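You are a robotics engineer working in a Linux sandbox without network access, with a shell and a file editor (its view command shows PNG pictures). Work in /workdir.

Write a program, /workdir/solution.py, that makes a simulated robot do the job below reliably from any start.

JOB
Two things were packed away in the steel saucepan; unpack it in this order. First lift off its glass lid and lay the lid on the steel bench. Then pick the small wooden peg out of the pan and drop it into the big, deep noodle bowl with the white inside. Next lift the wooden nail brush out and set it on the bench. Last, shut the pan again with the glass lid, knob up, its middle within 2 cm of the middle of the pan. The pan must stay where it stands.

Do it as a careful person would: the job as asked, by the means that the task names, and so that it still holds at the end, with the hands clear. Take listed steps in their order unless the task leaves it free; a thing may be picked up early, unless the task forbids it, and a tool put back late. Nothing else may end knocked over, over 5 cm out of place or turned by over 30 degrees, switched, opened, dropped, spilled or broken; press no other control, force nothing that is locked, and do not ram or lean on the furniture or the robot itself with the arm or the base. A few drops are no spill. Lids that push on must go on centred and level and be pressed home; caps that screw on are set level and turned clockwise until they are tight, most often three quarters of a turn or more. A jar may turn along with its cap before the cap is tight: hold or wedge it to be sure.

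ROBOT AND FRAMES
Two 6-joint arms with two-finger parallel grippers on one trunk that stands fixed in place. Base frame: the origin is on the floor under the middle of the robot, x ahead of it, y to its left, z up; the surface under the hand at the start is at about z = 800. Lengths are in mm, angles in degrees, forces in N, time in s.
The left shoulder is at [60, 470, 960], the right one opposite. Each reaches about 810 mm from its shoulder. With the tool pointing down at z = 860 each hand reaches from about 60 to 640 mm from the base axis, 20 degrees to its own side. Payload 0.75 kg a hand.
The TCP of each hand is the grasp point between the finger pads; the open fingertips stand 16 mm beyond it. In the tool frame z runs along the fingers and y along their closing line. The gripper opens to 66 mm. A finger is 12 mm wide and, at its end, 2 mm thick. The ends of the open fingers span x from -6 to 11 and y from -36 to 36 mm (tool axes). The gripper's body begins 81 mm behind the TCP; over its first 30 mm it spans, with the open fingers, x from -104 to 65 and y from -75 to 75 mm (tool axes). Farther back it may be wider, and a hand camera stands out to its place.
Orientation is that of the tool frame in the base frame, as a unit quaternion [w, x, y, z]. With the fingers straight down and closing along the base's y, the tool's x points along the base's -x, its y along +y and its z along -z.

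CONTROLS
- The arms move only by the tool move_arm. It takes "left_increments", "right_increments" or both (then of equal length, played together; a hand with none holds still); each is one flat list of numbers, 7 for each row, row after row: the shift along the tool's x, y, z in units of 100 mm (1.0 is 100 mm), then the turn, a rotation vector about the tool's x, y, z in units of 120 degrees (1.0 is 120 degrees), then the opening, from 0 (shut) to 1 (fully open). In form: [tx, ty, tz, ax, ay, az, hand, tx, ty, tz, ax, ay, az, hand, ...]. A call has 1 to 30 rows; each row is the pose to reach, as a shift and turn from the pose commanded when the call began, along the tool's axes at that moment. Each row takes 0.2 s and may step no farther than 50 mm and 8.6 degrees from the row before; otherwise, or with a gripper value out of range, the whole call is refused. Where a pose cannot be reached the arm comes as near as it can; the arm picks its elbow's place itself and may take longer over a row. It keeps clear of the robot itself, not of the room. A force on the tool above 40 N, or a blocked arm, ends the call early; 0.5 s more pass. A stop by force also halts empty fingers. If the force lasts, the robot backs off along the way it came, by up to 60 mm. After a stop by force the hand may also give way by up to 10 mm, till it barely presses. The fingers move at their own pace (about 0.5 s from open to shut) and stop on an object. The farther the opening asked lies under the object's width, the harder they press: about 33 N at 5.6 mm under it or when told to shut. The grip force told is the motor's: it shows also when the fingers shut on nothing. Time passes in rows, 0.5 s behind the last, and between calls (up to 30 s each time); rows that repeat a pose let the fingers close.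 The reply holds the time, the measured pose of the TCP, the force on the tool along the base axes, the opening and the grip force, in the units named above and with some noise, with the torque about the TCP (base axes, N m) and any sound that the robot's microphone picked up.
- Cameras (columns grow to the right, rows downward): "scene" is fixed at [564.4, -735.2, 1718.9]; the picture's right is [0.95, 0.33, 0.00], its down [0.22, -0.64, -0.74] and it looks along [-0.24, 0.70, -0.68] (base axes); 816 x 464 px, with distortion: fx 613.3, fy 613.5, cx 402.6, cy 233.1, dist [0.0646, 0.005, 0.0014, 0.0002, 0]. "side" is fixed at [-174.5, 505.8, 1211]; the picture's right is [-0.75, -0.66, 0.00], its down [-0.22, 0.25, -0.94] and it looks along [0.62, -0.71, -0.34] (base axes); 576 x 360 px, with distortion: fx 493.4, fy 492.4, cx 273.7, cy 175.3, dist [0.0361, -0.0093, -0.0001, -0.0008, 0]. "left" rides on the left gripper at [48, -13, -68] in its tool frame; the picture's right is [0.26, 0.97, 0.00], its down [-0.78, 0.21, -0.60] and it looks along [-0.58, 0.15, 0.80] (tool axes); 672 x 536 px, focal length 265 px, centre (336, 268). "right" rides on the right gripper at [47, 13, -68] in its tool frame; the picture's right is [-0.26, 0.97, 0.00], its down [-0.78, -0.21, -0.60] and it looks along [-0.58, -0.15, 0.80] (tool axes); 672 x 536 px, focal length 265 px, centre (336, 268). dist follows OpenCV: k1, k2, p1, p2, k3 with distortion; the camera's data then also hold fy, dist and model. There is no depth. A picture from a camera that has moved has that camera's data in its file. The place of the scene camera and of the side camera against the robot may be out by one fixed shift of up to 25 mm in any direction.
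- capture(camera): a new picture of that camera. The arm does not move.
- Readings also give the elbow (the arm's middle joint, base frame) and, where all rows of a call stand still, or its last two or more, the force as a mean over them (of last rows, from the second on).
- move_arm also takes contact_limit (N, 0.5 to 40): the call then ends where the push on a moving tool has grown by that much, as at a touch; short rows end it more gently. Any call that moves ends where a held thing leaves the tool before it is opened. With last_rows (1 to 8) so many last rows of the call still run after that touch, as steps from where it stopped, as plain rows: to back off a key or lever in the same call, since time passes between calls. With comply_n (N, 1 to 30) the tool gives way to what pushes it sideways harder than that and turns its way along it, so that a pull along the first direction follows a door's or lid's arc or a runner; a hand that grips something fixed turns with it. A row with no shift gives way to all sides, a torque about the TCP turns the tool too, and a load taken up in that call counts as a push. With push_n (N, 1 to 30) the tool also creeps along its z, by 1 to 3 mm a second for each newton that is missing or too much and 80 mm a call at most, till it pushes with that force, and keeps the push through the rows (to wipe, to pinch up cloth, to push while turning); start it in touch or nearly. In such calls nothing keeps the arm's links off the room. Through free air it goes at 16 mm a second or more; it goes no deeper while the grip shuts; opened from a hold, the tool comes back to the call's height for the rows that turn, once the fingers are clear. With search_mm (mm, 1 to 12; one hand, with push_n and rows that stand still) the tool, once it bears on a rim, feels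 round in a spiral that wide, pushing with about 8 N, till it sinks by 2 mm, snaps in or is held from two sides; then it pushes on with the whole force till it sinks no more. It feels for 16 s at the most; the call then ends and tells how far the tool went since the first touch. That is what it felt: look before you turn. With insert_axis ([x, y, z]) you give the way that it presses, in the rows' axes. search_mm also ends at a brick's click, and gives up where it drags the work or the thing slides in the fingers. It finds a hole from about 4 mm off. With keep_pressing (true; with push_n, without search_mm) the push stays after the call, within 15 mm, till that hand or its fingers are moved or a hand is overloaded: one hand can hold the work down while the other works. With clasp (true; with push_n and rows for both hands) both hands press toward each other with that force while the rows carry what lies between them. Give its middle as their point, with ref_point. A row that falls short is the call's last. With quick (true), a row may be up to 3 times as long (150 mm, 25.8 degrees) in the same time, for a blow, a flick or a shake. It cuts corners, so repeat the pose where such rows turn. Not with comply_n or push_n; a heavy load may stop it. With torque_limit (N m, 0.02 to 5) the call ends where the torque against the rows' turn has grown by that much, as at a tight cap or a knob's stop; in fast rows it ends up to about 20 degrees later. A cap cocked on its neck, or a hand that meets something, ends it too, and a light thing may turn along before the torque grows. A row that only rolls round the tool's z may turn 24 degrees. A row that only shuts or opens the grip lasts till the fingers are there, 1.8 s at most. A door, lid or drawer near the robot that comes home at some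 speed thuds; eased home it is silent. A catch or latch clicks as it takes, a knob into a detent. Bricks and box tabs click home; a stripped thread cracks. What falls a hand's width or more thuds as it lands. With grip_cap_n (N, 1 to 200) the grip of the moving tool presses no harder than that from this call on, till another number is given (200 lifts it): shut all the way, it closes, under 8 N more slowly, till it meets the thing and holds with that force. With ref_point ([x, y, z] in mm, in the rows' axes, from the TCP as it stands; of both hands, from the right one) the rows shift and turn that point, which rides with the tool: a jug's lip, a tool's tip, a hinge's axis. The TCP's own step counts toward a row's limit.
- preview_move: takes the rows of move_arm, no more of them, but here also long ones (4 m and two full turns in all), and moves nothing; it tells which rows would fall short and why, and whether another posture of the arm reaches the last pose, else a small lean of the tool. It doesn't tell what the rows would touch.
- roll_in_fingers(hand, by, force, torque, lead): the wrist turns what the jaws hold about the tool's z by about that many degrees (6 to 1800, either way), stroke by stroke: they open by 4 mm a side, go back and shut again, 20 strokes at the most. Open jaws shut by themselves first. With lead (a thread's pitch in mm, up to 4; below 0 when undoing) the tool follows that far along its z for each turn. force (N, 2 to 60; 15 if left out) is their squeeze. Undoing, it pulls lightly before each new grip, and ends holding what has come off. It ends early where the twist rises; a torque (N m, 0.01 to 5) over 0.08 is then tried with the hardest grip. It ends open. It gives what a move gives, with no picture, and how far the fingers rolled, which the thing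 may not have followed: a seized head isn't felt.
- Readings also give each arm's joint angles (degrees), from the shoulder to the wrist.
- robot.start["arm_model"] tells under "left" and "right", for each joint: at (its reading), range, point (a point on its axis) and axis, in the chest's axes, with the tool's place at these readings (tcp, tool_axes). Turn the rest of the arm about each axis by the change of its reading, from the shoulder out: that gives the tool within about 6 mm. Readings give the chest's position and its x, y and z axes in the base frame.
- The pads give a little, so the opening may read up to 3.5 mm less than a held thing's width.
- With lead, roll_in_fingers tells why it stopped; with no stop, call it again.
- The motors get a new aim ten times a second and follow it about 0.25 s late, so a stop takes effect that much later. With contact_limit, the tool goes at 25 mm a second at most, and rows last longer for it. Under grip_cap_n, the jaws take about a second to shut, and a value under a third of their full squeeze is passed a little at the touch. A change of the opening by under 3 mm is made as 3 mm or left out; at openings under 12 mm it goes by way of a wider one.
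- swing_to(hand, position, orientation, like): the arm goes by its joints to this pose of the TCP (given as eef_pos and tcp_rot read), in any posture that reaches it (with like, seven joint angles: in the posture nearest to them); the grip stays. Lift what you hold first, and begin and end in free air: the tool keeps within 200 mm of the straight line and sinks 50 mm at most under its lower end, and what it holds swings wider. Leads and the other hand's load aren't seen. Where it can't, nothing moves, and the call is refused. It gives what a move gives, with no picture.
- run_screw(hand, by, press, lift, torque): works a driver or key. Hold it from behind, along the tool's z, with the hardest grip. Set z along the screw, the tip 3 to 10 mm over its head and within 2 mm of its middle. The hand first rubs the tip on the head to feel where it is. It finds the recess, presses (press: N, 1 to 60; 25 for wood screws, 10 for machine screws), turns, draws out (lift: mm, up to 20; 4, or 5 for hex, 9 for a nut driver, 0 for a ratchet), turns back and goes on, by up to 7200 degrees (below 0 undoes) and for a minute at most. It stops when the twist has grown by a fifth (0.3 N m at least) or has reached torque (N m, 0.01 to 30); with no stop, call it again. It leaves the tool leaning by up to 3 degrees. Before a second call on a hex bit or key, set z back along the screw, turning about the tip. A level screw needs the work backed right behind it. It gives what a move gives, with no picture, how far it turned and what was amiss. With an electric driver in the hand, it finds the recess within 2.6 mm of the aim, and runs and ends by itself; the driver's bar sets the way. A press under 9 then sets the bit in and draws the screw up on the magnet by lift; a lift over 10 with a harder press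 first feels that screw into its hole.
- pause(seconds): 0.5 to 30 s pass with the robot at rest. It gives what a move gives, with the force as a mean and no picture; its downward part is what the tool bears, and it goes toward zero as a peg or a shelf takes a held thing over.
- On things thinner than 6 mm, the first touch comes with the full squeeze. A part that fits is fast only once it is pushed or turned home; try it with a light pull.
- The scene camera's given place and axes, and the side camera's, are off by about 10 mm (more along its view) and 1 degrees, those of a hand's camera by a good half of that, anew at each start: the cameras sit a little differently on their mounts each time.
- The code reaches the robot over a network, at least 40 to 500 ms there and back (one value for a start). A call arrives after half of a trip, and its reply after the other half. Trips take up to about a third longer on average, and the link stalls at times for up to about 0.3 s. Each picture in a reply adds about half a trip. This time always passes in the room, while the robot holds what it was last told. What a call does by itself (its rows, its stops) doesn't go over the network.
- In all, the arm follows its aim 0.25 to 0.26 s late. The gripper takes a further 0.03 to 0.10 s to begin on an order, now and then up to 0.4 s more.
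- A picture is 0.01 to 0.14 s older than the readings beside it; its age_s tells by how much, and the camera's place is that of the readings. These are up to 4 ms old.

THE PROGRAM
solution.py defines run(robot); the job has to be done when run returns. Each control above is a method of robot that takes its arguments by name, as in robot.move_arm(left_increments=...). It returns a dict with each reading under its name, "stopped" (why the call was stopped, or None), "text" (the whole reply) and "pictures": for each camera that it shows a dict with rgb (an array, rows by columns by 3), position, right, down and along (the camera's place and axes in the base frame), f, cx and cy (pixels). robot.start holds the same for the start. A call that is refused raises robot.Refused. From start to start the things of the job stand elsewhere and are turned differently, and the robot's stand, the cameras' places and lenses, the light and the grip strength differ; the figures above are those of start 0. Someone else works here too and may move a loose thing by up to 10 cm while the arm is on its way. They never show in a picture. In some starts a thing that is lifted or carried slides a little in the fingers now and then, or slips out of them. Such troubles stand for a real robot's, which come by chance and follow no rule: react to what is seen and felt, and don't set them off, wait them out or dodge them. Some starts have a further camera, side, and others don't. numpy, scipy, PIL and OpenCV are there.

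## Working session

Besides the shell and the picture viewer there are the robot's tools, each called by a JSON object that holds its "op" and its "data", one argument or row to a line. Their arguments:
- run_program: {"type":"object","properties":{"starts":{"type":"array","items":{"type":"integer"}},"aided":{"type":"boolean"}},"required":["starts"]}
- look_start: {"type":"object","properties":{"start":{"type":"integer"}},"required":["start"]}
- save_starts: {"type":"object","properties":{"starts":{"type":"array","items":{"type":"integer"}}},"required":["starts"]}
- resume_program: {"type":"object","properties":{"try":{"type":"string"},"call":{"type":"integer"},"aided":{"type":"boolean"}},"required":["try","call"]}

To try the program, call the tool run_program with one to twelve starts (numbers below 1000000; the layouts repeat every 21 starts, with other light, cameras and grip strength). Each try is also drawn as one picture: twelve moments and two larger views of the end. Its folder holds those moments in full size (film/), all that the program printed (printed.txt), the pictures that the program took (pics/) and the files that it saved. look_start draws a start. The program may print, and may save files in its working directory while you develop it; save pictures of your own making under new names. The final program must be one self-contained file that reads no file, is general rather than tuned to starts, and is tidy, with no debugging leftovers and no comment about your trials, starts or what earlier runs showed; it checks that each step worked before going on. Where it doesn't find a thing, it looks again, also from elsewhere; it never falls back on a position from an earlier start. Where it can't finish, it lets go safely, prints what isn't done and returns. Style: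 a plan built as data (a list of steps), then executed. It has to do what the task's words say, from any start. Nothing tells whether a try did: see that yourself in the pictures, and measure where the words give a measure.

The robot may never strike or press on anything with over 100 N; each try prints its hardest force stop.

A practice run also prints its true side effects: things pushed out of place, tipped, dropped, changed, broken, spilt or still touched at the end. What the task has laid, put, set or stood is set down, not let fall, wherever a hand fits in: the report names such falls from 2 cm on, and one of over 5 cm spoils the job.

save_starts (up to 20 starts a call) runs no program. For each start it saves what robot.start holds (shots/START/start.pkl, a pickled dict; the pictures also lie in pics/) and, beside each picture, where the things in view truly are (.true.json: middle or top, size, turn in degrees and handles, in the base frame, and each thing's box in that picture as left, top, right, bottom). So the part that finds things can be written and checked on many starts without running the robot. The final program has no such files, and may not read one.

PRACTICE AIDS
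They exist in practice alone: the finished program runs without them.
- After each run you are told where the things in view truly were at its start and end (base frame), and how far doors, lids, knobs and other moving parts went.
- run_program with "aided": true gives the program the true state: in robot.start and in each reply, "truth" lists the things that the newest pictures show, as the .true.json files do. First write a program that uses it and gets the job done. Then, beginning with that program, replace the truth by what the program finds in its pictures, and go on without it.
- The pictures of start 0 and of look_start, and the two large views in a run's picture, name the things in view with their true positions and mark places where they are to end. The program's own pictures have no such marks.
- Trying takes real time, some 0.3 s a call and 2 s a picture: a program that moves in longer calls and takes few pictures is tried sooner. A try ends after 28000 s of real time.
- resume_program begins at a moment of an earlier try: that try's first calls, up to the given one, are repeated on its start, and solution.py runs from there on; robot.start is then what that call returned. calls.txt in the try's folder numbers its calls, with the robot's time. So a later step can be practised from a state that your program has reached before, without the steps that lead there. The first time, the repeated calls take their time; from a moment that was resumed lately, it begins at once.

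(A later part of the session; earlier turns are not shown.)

```bash
cd /workdir; mkdir -p dev; cat > dev/common.py <<'E'
import pickle, json, glob, numpy as np, cv2, os
def load(s):
    return pickle.load(open(f'/workdir/shots/{s}/start.pkl','rb'))
def truth(s):
    T={}
    for f in sorted(glob.glob(f'/workdir/shots/{s}/pics/*.true.json')):
        for t in json.load(open(f))['things']:
            T.setdefault(t['name'],t)
    return T
def save(name,rgb): cv2.imwrite(name,np.ascontiguousarray(rgb[...,::-1]))
def sheet(ims,cols,w=None):
    H=max(i.shape[0] for i in ims);W=max(i.shape[1] for i in ims)
    rows=(len(ims)+cols-1)//cols
    o=np.zeros((rows*H,cols*W,3),np.uint8)
    for k,i in enumerate(ims):
        o[k//cols*H:k//cols*H+i.shape[0],k%cols*W:k%cols*W+i.shape[1]]=i
    if w: o=cv2.resize(o,(w,int(o.shape[0]*w/o.shape[1])),interpolation=cv2.INTER_AREA)
    return o
E
python3 - <<'E'
import sys; sys.path.insert(0,'dev')
from common import *
for s in range(40):
    d=load(s);T=truth(s)
    print('==',s,list(d['pictures']),d['left_eef_pos'],d['right_eef_pos'],d['chest position'], d['pictures']['scene']['position'],d['pictures']['scene']['rgb'].shape,d['pictures']['scene']['f'],d['pictures']['left']['rgb'].shape,d['pictures']['left']['f'], d['arm_model']['left']['point'][0])
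    if s<23:
      for n in ['saucepan lid','saucepan','bag peg','nail brush','noodle bowl','steel bench']:
        t=T.get(n)
        if t: print('   ',n,{k:v for k,v in t.items() if k not in('name','box')})
      print('   others',[(n,t.get('centre')) for n,t in T.items() if n not in ['saucepan lid','saucepan','bag peg','nail brush','noodle bowl','steel bench',"bag peg's sprung half",'teapot lid']])
E
```

```text
== 0 ['scene', 'right', 'left', 'side'] [279.6, 218.0, 1125.1] [286.4, -46.5, 1069.7] [0.1, 0.2, 959.9] [ 564.4 -735.2 1718.9] (464, 816, 3) 613.3 (536, 672, 3) 264.9 [60.0, 470.0, -48.0]
    saucepan lid {'centre': [323.0, 150.0, 920.0], 'size': [180.0, 180.0, 58.0], 'yaw': 0.0, 'tilt': 3, 'foot_top_z': [885.0, 954.0], 'handles': [[321.0, 150.0, 943.0]]}
    saucepan {'centre': [409.0, 150.0, 858.0], 'size': [344.0, 178.0, 97.0], 'yaw': 0.0, 'tilt': 3, 'foot_top_z': [799.0, 917.0], 'handles': [[516.0, 150.0, 901.0]]}
    bag peg {'centre': [300.0, 154.0, 813.0], 'size': [7.0, 72.0, 10.0], 'yaw': -90.0, 'tilt': 3, 'foot_top_z': [806.0, 820.0]}
    nail brush {'centre': [351.0, 150.0, 828.0], 'size': [95.0, 36.0, 34.0], 'yaw': -90.0, 'tilt': 3, 'foot_top_z': [810.0, 846.0]}
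    noodle bowl {'centre': [359.0, -77.0, 842.0], 'size': [190.0, 187.0, 85.0], 'yaw': 8.0, 'tilt': 0, 'foot_top_z': [800.0, 885.0]}
    steel bench {'top': [420.0, -50.0, 800.0], 'size': [1560.0, 340.0], 'yaw': -90.0}
   others [('handleless tea cup', [535.0, 65.0, 839.0]), ('teapot', [570.0, -60.0, 847.0]), ('mug', [550.0, 275.0, 847.0]), ('tumbler', [550.0, 150.0, 846.0])]
== 1 ['scene', 'right', 'left', 'side'] [346.5, 235.2, 1071.5] [285.9, -49.1, 1070.4] [-0.1, -0.2, 960.0] [ 770.5 -722.8 1809.6] (464, 816, 3) 613.3 (536, 672, 3) 264.9 [60.0, 470.0, -48.0]
    saucepan lid {'centre': [323.0, 150.0, 920.0], 'size': [180.0, 180.0, 58.0], 'yaw': 0.0, 'tilt': 3, 'foot_top_z': [885.0, 954.0], 'handles': [[321.0, 150.0, 943.0]]}
    saucepan {'centre': [409.0, 150.0, 858.0], 'size': [344.0, 178.0, 97.0], 'yaw': 0.0, 'tilt': 3, 'foot_top_z': [799.0, 917.0], 'handles': [[516.0, 150.0, 901.0]]}
    bag peg {'centre': [300.0, 154.0, 813.0], 'size': [7.0, 72.0, 10.0], 'yaw': -90.0, 'tilt': 3, 'foot_top_z': [806.0, 820.0]}
    nail brush {'centre': [351.0, 150.0, 828.0], 'size': [95.0, 36.0, 34.0], 'yaw': -90.0, 'tilt': 3, 'foot_top_z': [810.0, 846.0]}
    noodle bowl {'centre': [321.0, -244.0, 842.0], 'size': [190.0, 187.0, 85.0], 'yaw': -98.0, 'tilt': 0, 'foot_top_z': [800.0, 885.0]}
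    steel bench {'top': [420.0, -50.0, 800.0], 'size': [1560.0, 340.0], 'yaw': -90.0}
   others [('mug', [550.0, 275.0, 847.0]), ('tumbler', [550.0, 150.0, 846.0]), ('handleless tea cup', [535.0, 65.0, 839.0]), ('teapot', [570.0, -60.0, 847.0]), ('toaster cancel button', [650.0, 220.0, 838.0]), ('toaster browning dial', [647.0, 160.0, 838.0]), ('toaster lever', [756.0, 190.0, 926.0])]
== 2 ['scene', 'right', 'left', 'side'] [351.7, 270.7, 1072.2] [287.4, -41.8, 1092.1] [0.2, -0.1, 960.0] [ 740.  -692.8 1785. ] (464, 816, 3) 613.3 (536, 672, 3) 264.9 [60.0, 470.0, -48.0]
    saucepan lid {'centre': [323.0, 150.0, 920.0], 'size': [180.0, 180.0, 58.0], 'yaw': 0.0, 'tilt': 3, 'foot_top_z': [885.0, 954.0], 'handles': [[321.0, 150.0, 943.0]]}
    saucepan {'centre': [409.0, 150.0, 858.0], 'size': [344.0, 178.0, 97.0], 'yaw': 0.0, 'tilt': 3, 'foot_top_z': [799.0, 917.0], 'handles': [[516.0, 150.0, 901.0]]}
    bag peg {'centre': [300.0, 154.0, 813.0], 'size': [7.0, 72.0, 10.0], 'yaw': -90.0, 'tilt': 3, 'foot_top_z': [806.0, 820.0]}
    nail brush {'centre': [351.0, 150.0, 828.0], 'size': [95.0, 36.0, 34.0], 'yaw': -90.0, 'tilt': 3, 'foot_top_z': [810.0, 846.0]}
    noodle bowl {'centre': [328.0, -165.0, 842.0], 'size': [190.0, 187.0, 85.0], 'yaw': 7.0, 'tilt': 0, 'foot_top_z': [800.0, 885.0]}
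    steel bench {'top': [420.0, -50.0, 800.0], 'size': [1560.0, 340.0], 'yaw': -90.0}
   others [('mug', [550.0, 275.0, 847.0]), ('tumbler', [550.0, 150.0, 846.0]), ('handleless tea cup', [535.0, 65.0, 839.0]), ('teapot', [570.0, -60.0, 847.0]), ('toaster cancel button', [650.0, 220.0, 838.0]), ('toaster browning dial', [647.0, 160.0, 838.0])]
== 3 ['scene', 'right', 'left', 'side'] [280.2, 217.3, 1155.5] [281.2, -71.2, 1069.9] [0.0, 0.0, 960.1] [ 383.3 -580.6 1438.7] (464, 816, 3) 492.3 (536, 672, 3) 264.9 [60.0, 470.0, -48.1]
    saucepan lid {'centre': [323.0, 150.0, 920.0], 'size': [180.0, 180.0, 58.0], 'yaw': 0.0, 'tilt': 3, 'foot_top_z': [885.0, 954.0], 'handles': [[321.0, 150.0, 943.0]]}
    saucepan {'centre': [409.0, 150.0, 858.0], 'size': [344.0, 178.0, 97.0], 'yaw': 0.0, 'tilt': 3, 'foot_top_z': [799.0, 917.0], 'handles': [[516.0, 150.0, 901.0]]}
    bag peg {'centre': [300.0, 154.0, 813.0], 'size': [7.0, 72.0, 10.0], 'yaw': -90.0, 'tilt': 3, 'foot_top_z': [806.0, 820.0]}
    nail brush {'centre': [351.0, 150.0, 828.0], 'size': [95.0, 36.0, 34.0], 'yaw': -90.0, 'tilt': 3, 'foot_top_z': [810.0, 846.0]}
    noodle bowl {'centre': [360.0, -121.0, 842.0], 'size': [190.0, 187.0, 85.0], 'yaw': 77.0, 'tilt': 0, 'foot_top_z': [800.0, 885.0]}
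    steel bench {'top': [420.0, -50.0, 800.0], 'size': [1560.0, 340.0], 'yaw': -90.0}
   others [('teapot', [570.0, -60.0, 847.0]), ('handleless tea cup', [535.0, 65.0, 839.0]), ('mug', [550.0, 275.0, 847.0]), ('tumbler', [550.0, 150.0, 846.0])]
== 4 ['scene', 'right', 'left', 'side'] [308.2, 174.5, 1071.4] [284.7, -55.7, 1070.1] [-0.0, 0.0, 960.2] [ 785.1 -624.4 1807.9] (464, 816, 3) 613.3 (536, 672, 3) 264.9 [60.0, 470.0, -48.0]
    saucepan lid {'centre': [323.0, 150.0, 920.0], 'size': [180.0, 180.0, 58.0], 'yaw': 0.0, 'tilt': 3, 'foot_top_z': [885.0, 954.0], 'handles': [[321.0, 150.0, 943.0]]}
    saucepan {'centre': [409.0, 150.0, 858.0], 'size': [344.0, 178.0, 97.0], 'yaw': 0.0, 'tilt': 3, 'foot_top_z': [799.0, 917.0], 'handles': [[516.0, 150.0, 901.0]]}
    bag peg {'centre': [300.0, 154.0, 813.0], 'size': [7.0, 72.0, 10.0], 'yaw': -90.0, 'tilt': 3, 'foot_top_z': [806.0, 820.0]}
    nail brush {'centre': [351.0, 150.0, 828.0], 'size': [95.0, 36.0, 34.0], 'yaw': -90.0, 'tilt': 3, 'foot_top_z': [810.0, 846.0]}
    noodle bowl {'centre': [323.0, -146.0, 842.0], 'size': [190.0, 187.0, 85.0], 'yaw': -156.0, 'tilt': 0, 'foot_top_z': [800.0, 885.0]}
    steel bench {'top': [420.0, -50.0, 800.0], 'size': [1560.0, 340.0], 'yaw': -90.0}
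   others [('tumbler', [550.0, 150.0, 846.0]), ('handleless tea cup', [535.0, 65.0, 839.0]), ('mug', [550.0, 275.0, 847.0]), ('teapot', [570.0, -60.0, 847.0]), ('toaster browning dial', [647.0, 160.0, 838.0]), ('toaster cancel button', [650.0, 220.0, 838.0])]
== 5 ['scene', 'right', 'left', 'side'] [314.0, 276.7, 1172.0] [289.5, -18.6, 1069.9] [-0.1, 0.2, 959.9] [ 689.3 -301.9 1545.6] (464, 816, 3) 511.5 (536, 672, 3) 264.9 [60.0, 470.0, -48.0]
    saucepan lid {'centre': [323.0, 200.0, 920.0], 'size': [180.0, 180.0, 58.0], 'yaw': 0.0, 'tilt': 3, 'foot_top_z': [885.0, 954.0], 'handles': [[321.0, 200.0, 943.0]]}
    saucepan {'centre': [409.0, 200.0, 858.0], 'size': [344.0, 178.0, 97.0], 'yaw': 0.0, 'tilt': 3, 'foot_top_z': [799.0, 917.0], 'handles': [[516.0, 200.0, 901.0]]}
    bag peg {'centre': [300.0, 204.0, 813.0], 'size': [7.0, 72.0, 10.0], 'yaw': -90.0, 'tilt': 3, 'foot_top_z': [806.0, 820.0]}
    nail brush {'centre': [351.0, 200.0, 828.0], 'size': [95.0, 36.0, 34.0], 'yaw': -90.0, 'tilt': 3, 'foot_top_z': [810.0, 846.0]}
    noodle bowl {'centre': [349.0, -45.0, 842.0], 'size': [190.0, 187.0, 85.0], 'yaw': -104.0, 'tilt': 0, 'foot_top_z': [800.0, 885.0]}
    steel bench {'top': [420.0, 0.0, 800.0], 'size': [1560.0, 340.0], 'yaw': -90.0}
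   others [('teapot', [570.0, -10.0, 847.0]), ('handleless tea cup', [535.0, 115.0, 839.0]), ('mug', [550.0, 325.0, 847.0]), ('tumbler', [550.0, 200.0, 846.0])]
== 6 ['scene', 'right', 'left', 'side'] [288.5, 206.6, 1119.2] [277.6, -82.6, 1070.2] [-0.1, 0.1, 960.0] [-170.3  335.4 1377.9] (464, 816, 3) 613.3 (536, 672, 3) 264.9 [60.0, 470.0, -48.0]
    saucepan lid {'centre': [373.0, 150.0, 920.0], 'size': [180.0, 180.0, 58.0], 'yaw': 0.0, 'tilt': 3, 'foot_top_z': [885.0, 954.0], 'handles': [[371.0, 150.0, 943.0]]}
    saucepan {'centre': [459.0, 150.0, 858.0], 'size': [344.0, 178.0, 97.0], 'yaw': 0.0, 'tilt': 3, 'foot_top_z': [799.0, 917.0], 'handles': [[566.0, 150.0, 901.0]]}
    bag peg {'centre': [350.0, 154.0, 813.0], 'size': [7.0, 72.0, 10.0], 'yaw': -90.0, 'tilt': 3, 'foot_top_z': [806.0, 820.0]}
    nail brush {'centre': [401.0, 150.0, 828.0], 'size': [95.0, 36.0, 34.0], 'yaw': -90.0, 'tilt': 3, 'foot_top_z': [810.0, 846.0]}
    noodle bowl {'centre': [401.0, -217.0, 842.0], 'size': [190.0, 187.0, 85.0], 'yaw': 104.0, 'tilt': 0, 'foot_top_z': [800.0, 885.0]}
    steel bench {'top': [470.0, -50.0, 800.0], 'size': [1560.0, 340.0], 'yaw': -90.0}
   others [('teapot', [620.0, -60.0, 847.0]), ('handleless tea cup', [585.0, 65.0, 839.0]), ('mug', [600.0, 275.0, 847.0]), ('tumbler', [600.0, 150.0, 846.0])]
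== 7 ['scene', 'right', 'left', 'side'] [289.0, 205.4, 1120.9] [286.6, -45.0, 1070.7] [-0.0, -0.1, 959.8] [ 453.1 -558.8 1493.9] (464, 816, 3) 481.7 (536, 672, 3) 264.9 [60.0, 470.0, -48.0]
    saucepan lid {'centre': [323.0, 150.0, 920.0], 'size': [180.0, 180.0, 58.0], 'yaw': 0.0, 'tilt': 3, 'foot_top_z': [885.0, 954.0], 'handles': [[321.0, 150.0, 943.0]]}
    saucepan {'centre': [409.0, 150.0, 858.0], 'size': [344.0, 178.0, 97.0], 'yaw': 0.0, 'tilt': 3, 'foot_top_z': [799.0, 917.0], 'handles': [[516.0, 150.0, 901.0]]}
    bag peg {'centre': [300.0, 154.0, 813.0], 'size': [7.0, 72.0, 10.0], 'yaw': -90.0, 'tilt': 3, 'foot_top_z': [806.0, 820.0]}
    nail brush {'centre': [351.0, 150.0, 828.0], 'size': [95.0, 36.0, 34.0], 'yaw': -90.0, 'tilt': 3, 'foot_top_z': [810.0, 846.0]}
    noodle bowl {'centre': [328.0, -125.0, 842.0], 'size': [190.0, 187.0, 85.0], 'yaw': -117.0, 'tilt': 0, 'foot_top_z': [800.0, 885.0]}
    steel bench {'top': [420.0, -50.0, 800.0], 'size': [1560.0, 340.0], 'yaw': -90.0}
   others [('handleless tea cup', [535.0, 65.0, 839.0]), ('teapot', [570.0, -60.0, 847.0]), ('mug', [550.0, 275.0, 847.0]), ('tumbler', [550.0, 150.0, 846.0])]
== 8 ['scene', 'right', 'left', 'side'] [258.6, 132.4, 1123.5] [280.5, -74.2, 1070.0] [0.2, -0.1, 960.1] [ 706.7 -648.2 1515. ] (464, 816, 3) 427.8 (536, 672, 3) 264.9 [60.0, 470.0, -48.0]
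    saucepan lid {'centre': [423.0, 150.0, 920.0], 'size': [180.0, 180.0, 58.0], 'yaw': 0.0, 'tilt': 3, 'foot_top_z': [885.0, 954.0], 'handles': [[421.0, 150.0, 943.0]]}
    saucepan {'centre': [509.0, 150.0, 858.0], 'size': [344.0, 178.0, 97.0], 'yaw': 0.0, 'tilt': 3, 'foot_top_z': [799.0, 917.0], 'handles': [[616.0, 150.0, 901.0]]}
    bag peg {'centre': [400.0, 154.0, 813.0], 'size': [7.0, 72.0, 10.0], 'yaw': -90.0, 'tilt': 3, 'foot_top_z': [806.0, 820.0]}
    nail brush {'centre': [451.0, 150.0, 828.0], 'size': [95.0, 36.0, 34.0], 'yaw': -90.0, 'tilt': 3, 'foot_top_z': [810.0, 846.0]}
    noodle bowl {'centre': [423.0, -330.0, 842.0], 'size': [190.0, 187.0, 85.0], 'yaw': -104.0, 'tilt': 0, 'foot_top_z': [800.0, 885.0]}
    steel bench {'top': [520.0, -50.0, 800.0], 'size': [1560.0, 340.0], 'yaw': -90.0}
   others []
== 9 ['scene', 'right', 'left', 'side'] [339.0, 246.4, 1071.6] [279.5, -77.4, 1070.3] [0.0, -0.1, 960.1] [ 638.3 -390.2 1604.2] (464, 816, 3) 448.2 (536, 672, 3) 264.9 [60.0, 470.0, -48.0]
    saucepan lid {'centre': [323.0, 150.0, 920.0], 'size': [180.0, 180.0, 58.0], 'yaw': 0.0, 'tilt': 3, 'foot_top_z': [885.0, 954.0], 'handles': [[321.0, 150.0, 943.0]]}
    saucepan {'centre': [409.0, 150.0, 858.0], 'size': [344.0, 178.0, 97.0], 'yaw': 0.0, 'tilt': 3, 'foot_top_z': [799.0, 917.0], 'handles': [[516.0, 150.0, 901.0]]}
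    bag peg {'centre': [300.0, 154.0, 813.0], 'size': [7.0, 72.0, 10.0], 'yaw': -90.0, 'tilt': 3, 'foot_top_z': [806.0, 820.0]}
    nail brush {'centre': [351.0, 150.0, 828.0], 'size': [95.0, 36.0, 34.0], 'yaw': -90.0, 'tilt': 3, 'foot_top_z': [810.0, 846.0]}
    noodle bowl {'centre': [350.0, -212.0, 842.0], 'size': [190.0, 187.0, 85.0], 'yaw': 92.0, 'tilt': 0, 'foot_top_z': [800.0, 885.0]}
    steel bench {'top': [420.0, -50.0, 800.0], 'size': [1560.0, 340.0], 'yaw': -90.0}
   others [('mug', [550.0, 275.0, 847.0]), ('tumbler', [550.0, 150.0, 846.0]), ('handleless tea cup', [535.0, 65.0, 839.0]), ('teapot', [570.0, -60.0, 847.0]), ('toaster cancel button', [650.0, 220.0, 838.0]), ('toaster browning dial', [647.0, 160.0, 838.0]), ('toaster lever', [756.0, 190.0, 926.0])]
== 10 ['scene', 'right', 'left', 'side'] [317.2, 158.8, 1071.7] [285.5, -50.3, 1069.7] [-0.1, -0.0, 959.9] [ 647.6 -832.8 1776.7] (464, 816, 3) 613.3 (536, 672, 3) 264.9 [60.0, 470.0, -48.0]
    saucepan lid {'centre': [323.0, 150.0, 920.0], 'size': [180.0, 180.0, 58.0], 'yaw': 0.0, 'tilt': 3, 'foot_top_z': [885.0, 954.0], 'handles': [[321.0, 150.0, 943.0]]}
    saucepan {'centre': [409.0, 150.0, 858.0], 'size': [344.0, 178.0, 97.0], 'yaw': 0.0, 'tilt': 3, 'foot_top_z': [799.0, 917.0], 'handles': [[516.0, 150.0, 901.0]]}
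    bag peg {'centre': [300.0, 154.0, 813.0], 'size': [7.0, 72.0, 10.0], 'yaw': -90.0, 'tilt': 3, 'foot_top_z': [806.0, 820.0]}
    nail brush {'centre': [351.0, 150.0, 828.0], 'size': [95.0, 36.0, 34.0], 'yaw': -90.0, 'tilt': 3, 'foot_top_z': [810.0, 846.0]}
    noodle bowl {'centre': [313.0, -244.0, 842.0], 'size': [190.0, 187.0, 85.0], 'yaw': -10.0, 'tilt': 0, 'foot_top_z': [800.0, 885.0]}
    steel bench {'top': [420.0, -50.0, 800.0], 'size': [1560.0, 340.0], 'yaw': -90.0}
   others [('tumbler', [550.0, 150.0, 846.0]), ('handleless tea cup', [535.0, 65.0, 839.0]), ('mug', [550.0, 275.0, 847.0]), ('teapot', [570.0, -60.0, 847.0]), ('toaster browning dial', [647.0, 160.0, 838.0]), ('toaster cancel button', [650.0, 220.0, 838.0])]
== 11 ['scene', 'right', 'left', 'side'] [374.6, 335.8, 1110.1] [286.8, -43.6, 1070.0] [-0.1, -0.1, 960.1] [ 758.  -476.7 1486. ] (464, 816, 3) 519.1 (536, 672, 3) 264.9 [60.0, 470.0, -48.1]
    saucepan lid {'centre': [373.0, 200.0, 920.0], 'size': [180.0, 180.0, 58.0], 'yaw': 0.0, 'tilt': 3, 'foot_top_z': [885.0, 954.0], 'handles': [[371.0, 200.0, 943.0]]}
    saucepan {'centre': [459.0, 200.0, 858.0], 'size': [344.0, 178.0, 97.0], 'yaw': 0.0, 'tilt': 3, 'foot_top_z': [799.0, 917.0], 'handles': [[566.0, 200.0, 901.0]]}
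    bag peg {'centre': [350.0, 204.0, 813.0], 'size': [7.0, 72.0, 10.0], 'yaw': -90.0, 'tilt': 3, 'foot_top_z': [806.0, 820.0]}
    nail brush {'centre': [401.0, 200.0, 828.0], 'size': [95.0, 36.0, 34.0], 'yaw': -90.0, 'tilt': 3, 'foot_top_z': [810.0, 846.0]}
    noodle bowl {'centre': [368.0, -145.0, 842.0], 'size': [190.0, 187.0, 85.0], 'yaw': 11.0, 'tilt': 0, 'foot_top_z': [800.0, 885.0]}
    steel bench {'top': [470.0, 0.0, 800.0], 'size': [1560.0, 340.0], 'yaw': -90.0}
   others [('mug', [600.0, 325.0, 847.0]), ('tumbler', [600.0, 200.0, 846.0]), ('handleless tea cup', [585.0, 115.0, 839.0]), ('teapot', [620.0, -10.0, 847.0]), ('toaster cancel button', [700.0, 270.0, 838.0]), ('toaster browning dial', [697.0, 210.0, 838.0])]
== 12 ['scene', 'right', 'left', 'side'] [287.2, 208.3, 1110.5] [286.4, -47.3, 1070.2] [-0.0, -0.1, 959.9] [-188.5  362.7 1385.8] (464, 816, 3) 613.3 (536, 672, 3) 264.9 [60.0, 470.0, -48.0]
    saucepan lid {'centre': [323.0, 150.0, 920.0], 'size': [180.0, 180.0, 58.0], 'yaw': 0.0, 'tilt': 3, 'foot_top_z': [885.0, 954.0], 'handles': [[321.0, 150.0, 943.0]]}
    saucepan {'centre': [409.0, 150.0, 858.0], 'size': [344.0, 178.0, 97.0], 'yaw': 0.0, 'tilt': 3, 'foot_top_z': [799.0, 917.0], 'handles': [[516.0, 150.0, 901.0]]}
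< truncated lines 100-109 >
....0], 'size': [95.0, 36.0, 34.0], 'yaw': -90.0, 'tilt': 3, 'foot_top_z': [810.0, 846.0]}
    noodle bowl {'centre': [328.0, -122.0, 842.0], 'size': [190.0, 187.0, 85.0], 'yaw': 141.0, 'tilt': 0, 'foot_top_z': [800.0, 885.0]}
    steel bench {'top': [420.0, 0.0, 800.0], 'size': [1560.0, 340.0], 'yaw': -90.0}
   others [('teapot', [570.0, -10.0, 847.0]), ('mug', [550.0, 325.0, 847.0]), ('handleless tea cup', [535.0, 115.0, 839.0]), ('tumbler', [550.0, 200.0, 846.0]), ('toaster cancel button', [650.0, 270.0, 838.0])]
== 14 ['scene', 'right', 'left', 'side'] [309.1, 282.5, 1134.7] [288.1, -34.7, 1070.1] [0.0, 0.1, 960.0] [ 696.5 -507.5 1589.9] (464, 816, 3) 467.2 (536, 672, 3) 264.9 [60.0, 470.0, -48.1]
    saucepan lid {'centre': [323.0, 200.0, 920.0], 'size': [180.0, 180.0, 58.0], 'yaw': 0.0, 'tilt': 3, 'foot_top_z': [885.0, 954.0], 'handles': [[321.0, 200.0, 943.0]]}
    saucepan {'centre': [409.0, 200.0, 858.0], 'size': [344.0, 178.0, 97.0], 'yaw': 0.0, 'tilt': 3, 'foot_top_z': [799.0, 917.0], 'handles': [[516.0, 200.0, 901.0]]}
    bag peg {'centre': [300.0, 204.0, 813.0], 'size': [7.0, 72.0, 10.0], 'yaw': -90.0, 'tilt': 3, 'foot_top_z': [806.0, 820.0]}
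    nail brush {'centre': [351.0, 200.0, 828.0], 'size': [95.0, 36.0, 34.0], 'yaw': -90.0, 'tilt': 3, 'foot_top_z': [810.0, 846.0]}
    noodle bowl {'centre': [308.0, -267.0, 842.0], 'size': [190.0, 187.0, 85.0], 'yaw': 101.0, 'tilt': 0, 'foot_top_z': [800.0, 885.0]}
    steel bench {'top': [420.0, 0.0, 800.0], 'size': [1560.0, 340.0], 'yaw': -90.0}
   others [('teapot', [570.0, -10.0, 847.0]), ('handleless tea cup', [535.0, 115.0, 839.0]), ('mug', [550.0, 325.0, 847.0]), ('tumbler', [550.0, 200.0, 846.0])]
== 15 ['scene', 'right', 'left', 'side'] [274.7, 223.7, 1154.1] [282.6, -65.6, 1070.6] [0.2, 0.0, 959.9] [ 552.5 -501.8 1629.8] (464, 816, 3) 412.2 (536, 672, 3) 264.9 [60.0, 470.0, -48.0]
    saucepan lid {'centre': [323.0, 200.0, 920.0], 'size': [180.0, 180.0, 58.0], 'yaw': 0.0, 'tilt': 3, 'foot_top_z': [885.0, 954.0], 'handles': [[321.0, 200.0, 943.0]]}
    saucepan {'centre': [409.0, 200.0, 858.0], 'size': [344.0, 178.0, 97.0], 'yaw': 0.0, 'tilt': 3, 'foot_top_z': [799.0, 917.0], 'handles': [[516.0, 200.0, 901.0]]}
    bag peg {'centre': [300.0, 204.0, 813.0], 'size': [7.0, 72.0, 10.0], 'yaw': -90.0, 'tilt': 3, 'foot_top_z': [806.0, 820.0]}
    nail brush {'centre': [351.0, 200.0, 828.0], 'size': [95.0, 36.0, 34.0], 'yaw': -90.0, 'tilt': 3, 'foot_top_z': [810.0, 846.0]}
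    noodle bowl {'centre': [335.0, -250.0, 842.0], 'size': [190.0, 187.0, 85.0], 'yaw': 21.0, 'tilt': 0, 'foot_top_z': [800.0, 885.0]}
    steel bench {'top': [420.0, 0.0, 800.0], 'size': [1560.0, 340.0], 'yaw': -90.0}
   others [('teapot', [570.0, -10.0, 847.0]), ('handleless tea cup', [535.0, 115.0, 839.0]), ('tumbler', [550.0, 200.0, 846.0]), ('mug', [550.0, 325.0, 847.0]), ('kitchen scale', [575.0, -280.0, 809.0])]
== 16 ['scene', 'right', 'left', 'side'] [425.6, 350.3, 1071.4] [395.7, -469.7, 1036.4] [-0.3, 0.0, 959.9] [-533.   392.4 1693.7] (464, 816, 3) 613.3 (536, 672, 3) 264.9 [60.0, 470.0, -48.0]
    saucepan lid {'centre': [323.0, 200.0, 920.0], 'size': [180.0, 180.0, 58.0], 'yaw': 0.0, 'tilt': 3, 'foot_top_z': [885.0, 954.0], 'handles': [[321.0, 200.0, 943.0]]}
    saucepan {'centre': [409.0, 200.0, 858.0], 'size': [344.0, 178.0, 97.0], 'yaw': 0.0, 'tilt': 3, 'foot_top_z': [799.0, 917.0], 'handles': [[516.0, 200.0, 901.0]]}
    bag peg {'centre': [300.0, 204.0, 813.0], 'size': [7.0, 72.0, 10.0], 'yaw': -90.0, 'tilt': 3, 'foot_top_z': [806.0, 820.0]}
    nail brush {'centre': [351.0, 200.0, 828.0], 'size': [95.0, 36.0, 34.0], 'yaw': -90.0, 'tilt': 3, 'foot_top_z': [810.0, 846.0]}
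    noodle bowl {'centre': [366.0, -20.0, 842.0], 'size': [190.0, 187.0, 85.0], 'yaw': 1.0, 'tilt': 0, 'foot_top_z': [800.0, 885.0]}
    steel bench {'top': [420.0, 0.0, 800.0], 'size': [1560.0, 340.0], 'yaw': -90.0}
   others [('slice of bread', [379.0, -530.0, 813.0]), ('bread plate', [380.0, -530.0, 808.0]), ('mug', [550.0, 325.0, 847.0]), ('microwave door', [628.0, -604.0, 941.0]), ('tumbler', [550.0, 200.0, 846.0]), ('toaster cancel button', [650.0, 270.0, 838.0]), ('kitchen scale tare button', [630.0, -366.0, 819.0]), ('kitchen scale', [575.0, -280.0, 809.0])]
== 17 ['scene', 'right', 'left', 'side'] [392.5, 371.1, 1101.9] [290.3, -8.1, 1069.3] [-0.0, 0.0, 960.0] [ 781.5 -610.4 1847.6] (464, 816, 3) 613.3 (536, 672, 3) 264.9 [60.0, 470.0, -48.0]
    saucepan lid {'centre': [373.0, 200.0, 920.0], 'size': [180.0, 180.0, 58.0], 'yaw': 0.0, 'tilt': 3, 'foot_top_z': [885.0, 954.0], 'handles': [[371.0, 200.0, 943.0]]}
    saucepan {'centre': [459.0, 200.0, 858.0], 'size': [344.0, 178.0, 97.0], 'yaw': 0.0, 'tilt': 3, 'foot_top_z': [799.0, 917.0], 'handles': [[566.0, 200.0, 901.0]]}
    bag peg {'centre': [350.0, 204.0, 813.0], 'size': [7.0, 72.0, 10.0], 'yaw': -90.0, 'tilt': 3, 'foot_top_z': [806.0, 820.0]}
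    nail brush {'centre': [401.0, 200.0, 828.0], 'size': [95.0, 36.0, 34.0], 'yaw': -90.0, 'tilt': 3, 'foot_top_z': [810.0, 846.0]}
    noodle bowl {'centre': [363.0, -110.0, 842.0], 'size': [190.0, 187.0, 85.0], 'yaw': -165.0, 'tilt': 0, 'foot_top_z': [800.0, 885.0]}
    steel bench {'top': [470.0, 0.0, 800.0], 'size': [1560.0, 340.0], 'yaw': -90.0}
   others [('mug', [600.0, 325.0, 847.0]), ('tumbler', [600.0, 200.0, 846.0]), ('handleless tea cup', [585.0, 115.0, 839.0]), ('teapot', [620.0, -10.0, 847.0]), ('toaster cancel button', [700.0, 270.0, 838.0]), ('toaster browning dial', [697.0, 210.0, 838.0]), ('teaspoon', [640.0, 580.0, 807.0])]
== 18 ['scene', 'right', 'left', 'side'] [265.3, 117.2, 1101.4] [280.5, -72.5, 1070.8] [-0.1, -0.2, 959.9] [ 770.  -626.1 1843.7] (464, 816, 3) 613.3 (536, 672, 3) 264.9 [60.0, 470.0, -48.1]
    saucepan lid {'centre': [323.0, 100.0, 920.0], 'size': [180.0, 180.0, 58.0], 'yaw': 0.0, 'tilt': 3, 'foot_top_z': [885.0, 954.0], 'handles': [[321.0, 100.0, 943.0]]}
    saucepan {'centre': [409.0, 100.0, 858.0], 'size': [344.0, 178.0, 97.0], 'yaw': 0.0, 'tilt': 3, 'foot_top_z': [799.0, 917.0], 'handles': [[516.0, 100.0, 901.0]]}
    bag peg {'centre': [300.0, 104.0, 813.0], 'size': [7.0, 72.0, 10.0], 'yaw': -90.0, 'tilt': 3, 'foot_top_z': [806.0, 820.0]}
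    nail brush {'centre': [351.0, 100.0, 828.0], 'size': [95.0, 36.0, 34.0], 'yaw': -90.0, 'tilt': 3, 'foot_top_z': [810.0, 846.0]}
    noodle bowl {'centre': [325.0, -195.0, 842.0], 'size': [190.0, 187.0, 85.0], 'yaw': 58.0, 'tilt': 0, 'foot_top_z': [800.0, 885.0]}
    steel bench {'top': [420.0, -100.0, 800.0], 'size': [1560.0, 340.0], 'yaw': -90.0}
   others [('handleless tea cup', [535.0, 15.0, 839.0]), ('teapot', [570.0, -110.0, 847.0]), ('tumbler', [550.0, 100.0, 846.0]), ('mug', [550.0, 225.0, 847.0])]
== 19 ['scene', 'right', 'left', 'side'] [269.8, 106.8, 1094.9] [263.4, -121.7, 1071.7] [-0.1, -0.1, 960.1] [ 784.8 -643.6 1830.3] (464, 816, 3) 613.3 (536, 672, 3) 264.9 [60.0, 470.0, -48.1]
    saucepan lid {'centre': [323.0, 100.0, 920.0], 'size': [180.0, 180.0, 58.0], 'yaw': 0.0, 'tilt': 3, 'foot_top_z': [885.0, 954.0], 'handles': [[321.0, 100.0, 943.0]]}
    saucepan {'centre': [409.0, 100.0, 858.0], 'size': [344.0, 178.0, 97.0], 'yaw': 0.0, 'tilt': 3, 'foot_top_z': [799.0, 917.0], 'handles': [[516.0, 100.0, 901.0]]}
    bag peg {'centre': [300.0, 104.0, 813.0], 'size': [7.0, 72.0, 10.0], 'yaw': -90.0, 'tilt': 3, 'foot_top_z': [806.0, 820.0]}
    nail brush {'centre': [351.0, 100.0, 828.0], 'size': [95.0, 36.0, 34.0], 'yaw': -90.0, 'tilt': 3, 'foot_top_z': [810.0, 846.0]}
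    noodle bowl {'centre': [348.0, -209.0, 842.0], 'size': [190.0, 187.0, 85.0], 'yaw': 156.0, 'tilt': 0, 'foot_top_z': [800.0, 885.0]}
    steel bench {'top': [420.0, -100.0, 800.0], 'size': [1560.0, 340.0], 'yaw': -90.0}
   others [('teapot', [570.0, -110.0, 847.0]), ('handleless tea cup', [535.0, 15.0, 839.0]), ('tumbler', [550.0, 100.0, 846.0]), ('mug', [550.0, 225.0, 847.0])]
== 20 ['scene', 'right', 'left', 'side'] [312.0, 168.8, 1117.2] [264.3, -119.6, 1070.6] [-0.1, -0.1, 960.0] [ 603.5 -564.4 1469.7] (464, 816, 3) 510.3 (536, 672, 3) 264.9 [60.0, 470.0, -48.1]
    saucepan lid {'centre': [323.0, 100.0, 920.0], 'size': [180.0, 180.0, 58.0], 'yaw': 0.0, 'tilt': 3, 'foot_top_z': [885.0, 954.0], 'handles': [[321.0, 100.0, 943.0]]}
    saucepan {'centre': [409.0, 100.0, 858.0], 'size': [344.0, 178.0, 97.0], 'yaw': 0.0, 'tilt': 3, 'foot_top_z': [799.0, 917.0], 'handles': [[516.0, 100.0, 901.0]]}
    bag peg {'centre': [300.0, 104.0, 813.0], 'size': [7.0, 72.0, 10.0], 'yaw': -90.0, 'tilt': 3, 'foot_top_z': [806.0, 820.0]}
    nail brush {'centre': [351.0, 100.0, 828.0], 'size': [95.0, 36.0, 34.0], 'yaw': -90.0, 'tilt': 3, 'foot_top_z': [810.0, 846.0]}
    noodle bowl {'centre': [313.0, -179.0, 842.0], 'size': [190.0, 187.0, 85.0], 'yaw': -6.0, 'tilt': 0, 'foot_top_z': [800.0, 885.0]}
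    steel bench {'top': [420.0, -100.0, 800.0], 'size': [1560.0, 340.0], 'yaw': -90.0}
   others [('mug', [550.0, 225.0, 847.0]), ('tumbler', [550.0, 100.0, 846.0]), ('teapot', [570.0, -110.0, 847.0]), ('handleless tea cup', [535.0, 15.0, 839.0]), ('toaster cancel button', [650.0, 170.0, 838.0]), ('toaster browning dial', [647.0, 110.0, 838.0])]
== 21 ['scene', 'right', 'left', 'side'] [328.5, 259.3, 1124.9] [281.9, -68.9, 1070.6] [0.0, 0.0, 960.0] [ 736.9 -869.6 2097. ] (464, 816, 3) 613.3 (536, 672, 3) 264.9 [60.0, 470.0, -48.1]
    saucepan lid {'centre': [323.0, 150.0, 920.0], 'size': [180.0, 180.0, 58.0], 'yaw': 0.0, 'tilt': 3, 'foot_top_z': [885.0, 954.0], 'handles': [[321.0, 150.0, 943.0]]}
    saucepan {'centre': [409.0, 150.0, 858.0], 'size': [344.0, 178.0, 97.0], 'yaw': 0.0, 'tilt': 3, 'foot_top_z': [799.0, 917.0], 'handles': [[516.0, 150.0, 901.0]]}
    bag peg {'centre': [300.0, 154.0, 813.0], 'size': [7.0, 72.0, 10.0], 'yaw': -90.0, 'tilt': 3, 'foot_top_z': [806.0, 820.0]}
    nail brush {'centre': [351.0, 150.0, 828.0], 'size': [95.0, 36.0, 34.0], 'yaw': -90.0, 'tilt': 3, 'foot_top_z': [810.0, 846.0]}
    noodle bowl {'centre': [359.0, -77.0, 842.0], 'size': [190.0, 187.0, 85.0], 'yaw': 8.0, 'tilt': 0, 'foot_top_z': [800.0, 885.0]}
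    steel bench {'top': [420.0, -50.0, 800.0], 'size': [1560.0, 340.0], 'yaw': -90.0}
   others [('mug', [550.0, 275.0, 847.0]), ('teapot', [570.0, -60.0, 847.0]), ('handleless tea cup', [535.0, 65.0, 839.0]), ('tumbler', [550.0, 150.0, 846.0]), ('toaster cancel button', [650.0, 220.0, 838.0]), ('toaster browning dial', [647.0, 160.0, 838.0])]
== 22 ['scene', 'right', 'left', 'side'] [308.5, 174.7, 1112.1] [273.2, -97.7, 1071.8] [0.0, 0.0, 960.0] [ 722.4 -473.4 1538.4] (464, 816, 3) 473.8 (536, 672, 3) 264.9 [60.0, 470.0, -48.0]
    saucepan lid {'centre': [323.0, 150.0, 920.0], 'size': [180.0, 180.0, 58.0], 'yaw': 0.0, 'tilt': 3, 'foot_top_z': [885.0, 954.0], 'handles': [[321.0, 150.0, 943.0]]}
    saucepan {'centre': [409.0, 150.0, 858.0], 'size': [344.0, 178.0, 97.0], 'yaw': 0.0, 'tilt': 3, 'foot_top_z': [799.0, 917.0], 'handles': [[516.0, 150.0, 901.0]]}
    bag peg {'centre': [300.0, 154.0, 813.0], 'size': [7.0, 72.0, 10.0], 'yaw': -90.0, 'tilt': 3, 'foot_top_z': [806.0, 820.0]}
    nail brush {'centre': [351.0, 150.0, 828.0], 'size': [95.0, 36.0, 34.0], 'yaw': -90.0, 'tilt': 3, 'foot_top_z': [810.0, 846.0]}
    noodle bowl {'centre': [321.0, -244.0, 842.0], 'size': [190.0, 187.0, 85.0], 'yaw': -98.0, 'tilt': 0, 'foot_top_z': [800.0, 885.0]}
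    steel bench {'top': [420.0, -50.0, 800.0], 'size': [1560.0, 340.0], 'yaw': -90.0}
   others [('tumbler', [550.0, 150.0, 846.0]), ('handleless tea cup', [535.0, 65.0, 839.0]), ('teapot', [570.0, -60.0, 847.0]), ('mug', [550.0, 275.0, 847.0]), ('toaster browning dial', [647.0, 160.0, 838.0]), ('toaster cancel button', [650.0, 220.0, 838.0])]
== 23 ['scene', 'right', 'left', 'side'] [383.2, 266.2, 1071.9] [283.0, -62.6, 1070.1] [-0.1, -0.2, 960.1] [-188.2  380.2 1436.8] (464, 816, 3) 613.3 (536, 672, 3) 264.9 [60.0, 470.0, -48.1]
== 24 ['scene', 'right', 'left', 'side'] [273.7, 225.7, 1146.1] [283.3, -62.1, 1069.4] [-0.1, 0.3, 959.8] [ 489.9 -536.1 1467.9] (464, 816, 3) 472.8 (536, 672, 3) 264.9 [60.0, 470.0, -48.1]
== 25 ['scene', 'right', 'left', 'side'] [308.7, 173.6, 1093.0] [276.8, -86.2, 1110.6] [-0.0, -0.1, 960.1] [-425.5  479.  1655.7] (464, 816, 3) 613.3 (536, 672, 3) 264.9 [60.0, 470.0, -48.0]
== 26 ['scene', 'right', 'left', 'side'] [307.8, 283.3, 1132.8] [287.2, -39.1, 1070.1] [-0.2, 0.1, 960.0] [ 730.4 -605.2 1773.8] (464, 816, 3) 613.3 (536, 672, 3) 264.9 [60.0, 470.0, -48.0]
== 27 ['scene', 'right', 'left', 'side'] [352.6, 225.7, 1070.8] [272.4, -97.3, 1070.8] [-0.1, -0.2, 959.9] [  821.  -1000.7  2087.5] (464, 816, 3) 613.3 (536, 672, 3) 264.9 [60.0, 470.0, -48.1]
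== 28 ['scene', 'right', 'left', 'side'] [307.0, 177.3, 1071.2] [288.5, -32.1, 1070.4] [0.1, 0.0, 960.1] [ 695.3 -426.  1501.6] (464, 816, 3) 484.8 (536, 672, 3) 264.9 [60.0, 470.0, -48.0]
== 29 ['scene', 'right', 'left', 'side'] [308.7, 174.2, 1107.4] [282.6, -64.3, 1070.3] [0.1, 0.1, 960.0] [ 755.2 -509.2 1608.4] (464, 816, 3) 424.0 (536, 672, 3) 264.9 [60.0, 470.0, -48.0]
== 30 ['scene', 'right', 'left', 'side'] [313.7, 165.3, 1071.3] [276.0, -90.5, 1070.6] [-0.1, 0.1, 960.1] [-235.4  313.8 1391. ] (464, 816, 3) 613.3 (536, 672, 3) 264.9 [60.0, 470.0, -48.0]
== 31 ['scene', 'right', 'left', 'side'] [344.9, 237.8, 1072.4] [281.9, -67.7, 1070.1] [0.1, -0.2, 960.0] [ 647.2 -499.8 1575.7] (464, 816, 3) 463.0 (536, 672, 3) 264.9 [60.0, 470.0, -48.0]
== 32 ['scene', 'right', 'left', 'side'] [326.5, 262.3, 1072.0] [290.2, -9.0, 1071.6] [0.1, 0.0, 959.8] [ 788.6 -393.1 1536.9] (464, 816, 3) 514.4 (536, 672, 3) 264.9 [60.0, 470.0, -48.0]
== 33 ['scene', 'right', 'left', 'side'] [309.4, 173.2, 1103.7] [285.2, -53.4, 1070.4] [0.1, 0.1, 960.0] [ 609.9 -336.  1616.6] (464, 816, 3) 439.4 (536, 672, 3) 264.9 [60.0, 470.0, -48.0]
== 34 ['scene', 'right', 'left', 'side'] [291.2, 301.2, 1170.9] [395.9, -470.2, 1037.3] [0.2, 0.0, 960.1] [ 653.4 -525.1 1634.9] (464, 816, 3) 536.6 (536, 672, 3) 264.9 [60.0, 470.0, -48.0]
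== 35 ['scene', 'right', 'left', 'side'] [299.8, 189.1, 1092.8] [283.4, -62.6, 1070.4] [-0.0, -0.1, 960.0] [ 698.9 -409.8 1654.9] (464, 816, 3) 467.5 (536, 672, 3) 264.9 [60.0, 470.0, -48.0]
== 36 ['scene', 'right', 'left', 'side'] [342.4, 240.0, 1071.1] [285.9, -48.3, 1070.0] [0.0, 0.0, 960.1] [-273.1  330.8 1400.3] (464, 816, 3) 613.3 (536, 672, 3) 264.9 [60.0, 470.0, -48.0]
== 37 ['scene', 'right', 'left', 'side'] [400.0, 370.6, 1071.9] [395.6, -469.8, 1036.6] [-0.0, -0.0, 960.0] [ 833.5 -417.  1579.8] (464, 816, 3) 613.3 (536, 672, 3) 264.9 [60.0, 470.0, -48.0]
== 38 ['scene', 'right', 'left', 'side'] [384.1, 378.0, 1102.1] [284.0, -58.7, 1070.2] [-0.1, 0.0, 960.0] [ 698.8 -657.3 1844. ] (464, 816, 3) 613.3 (536, 672, 3) 264.9 [60.0, 470.0, -48.1]
== 39 ['scene', 'right', 'left', 'side'] [308.3, 174.3, 1094.5] [265.9, -115.9, 1071.3] [0.0, -0.1, 959.9] [ 618.3 -486.4 1555.5] (464, 816, 3) 454.4 (536, 672, 3) 264.9 [60.0, 470.0, -48.0]
```

```bash
cd /workdir; mkdir -p v; python3 - <<'E'
import sys; sys.path.insert(0,'dev')
from common import *
ims=[load(s)['pictures']['scene']['rgb'] for s in [1,3,5,6,8,11,15,16,17,19,21,27]]
save('v/a.png',sheet(ims,3,2000))
ims=[load(s)['pictures']['left']['rgb'] for s in [0,1,5,6,8,16]]
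save('v/b.png',sheet(ims,3))
E
```

```text
(no output)
```

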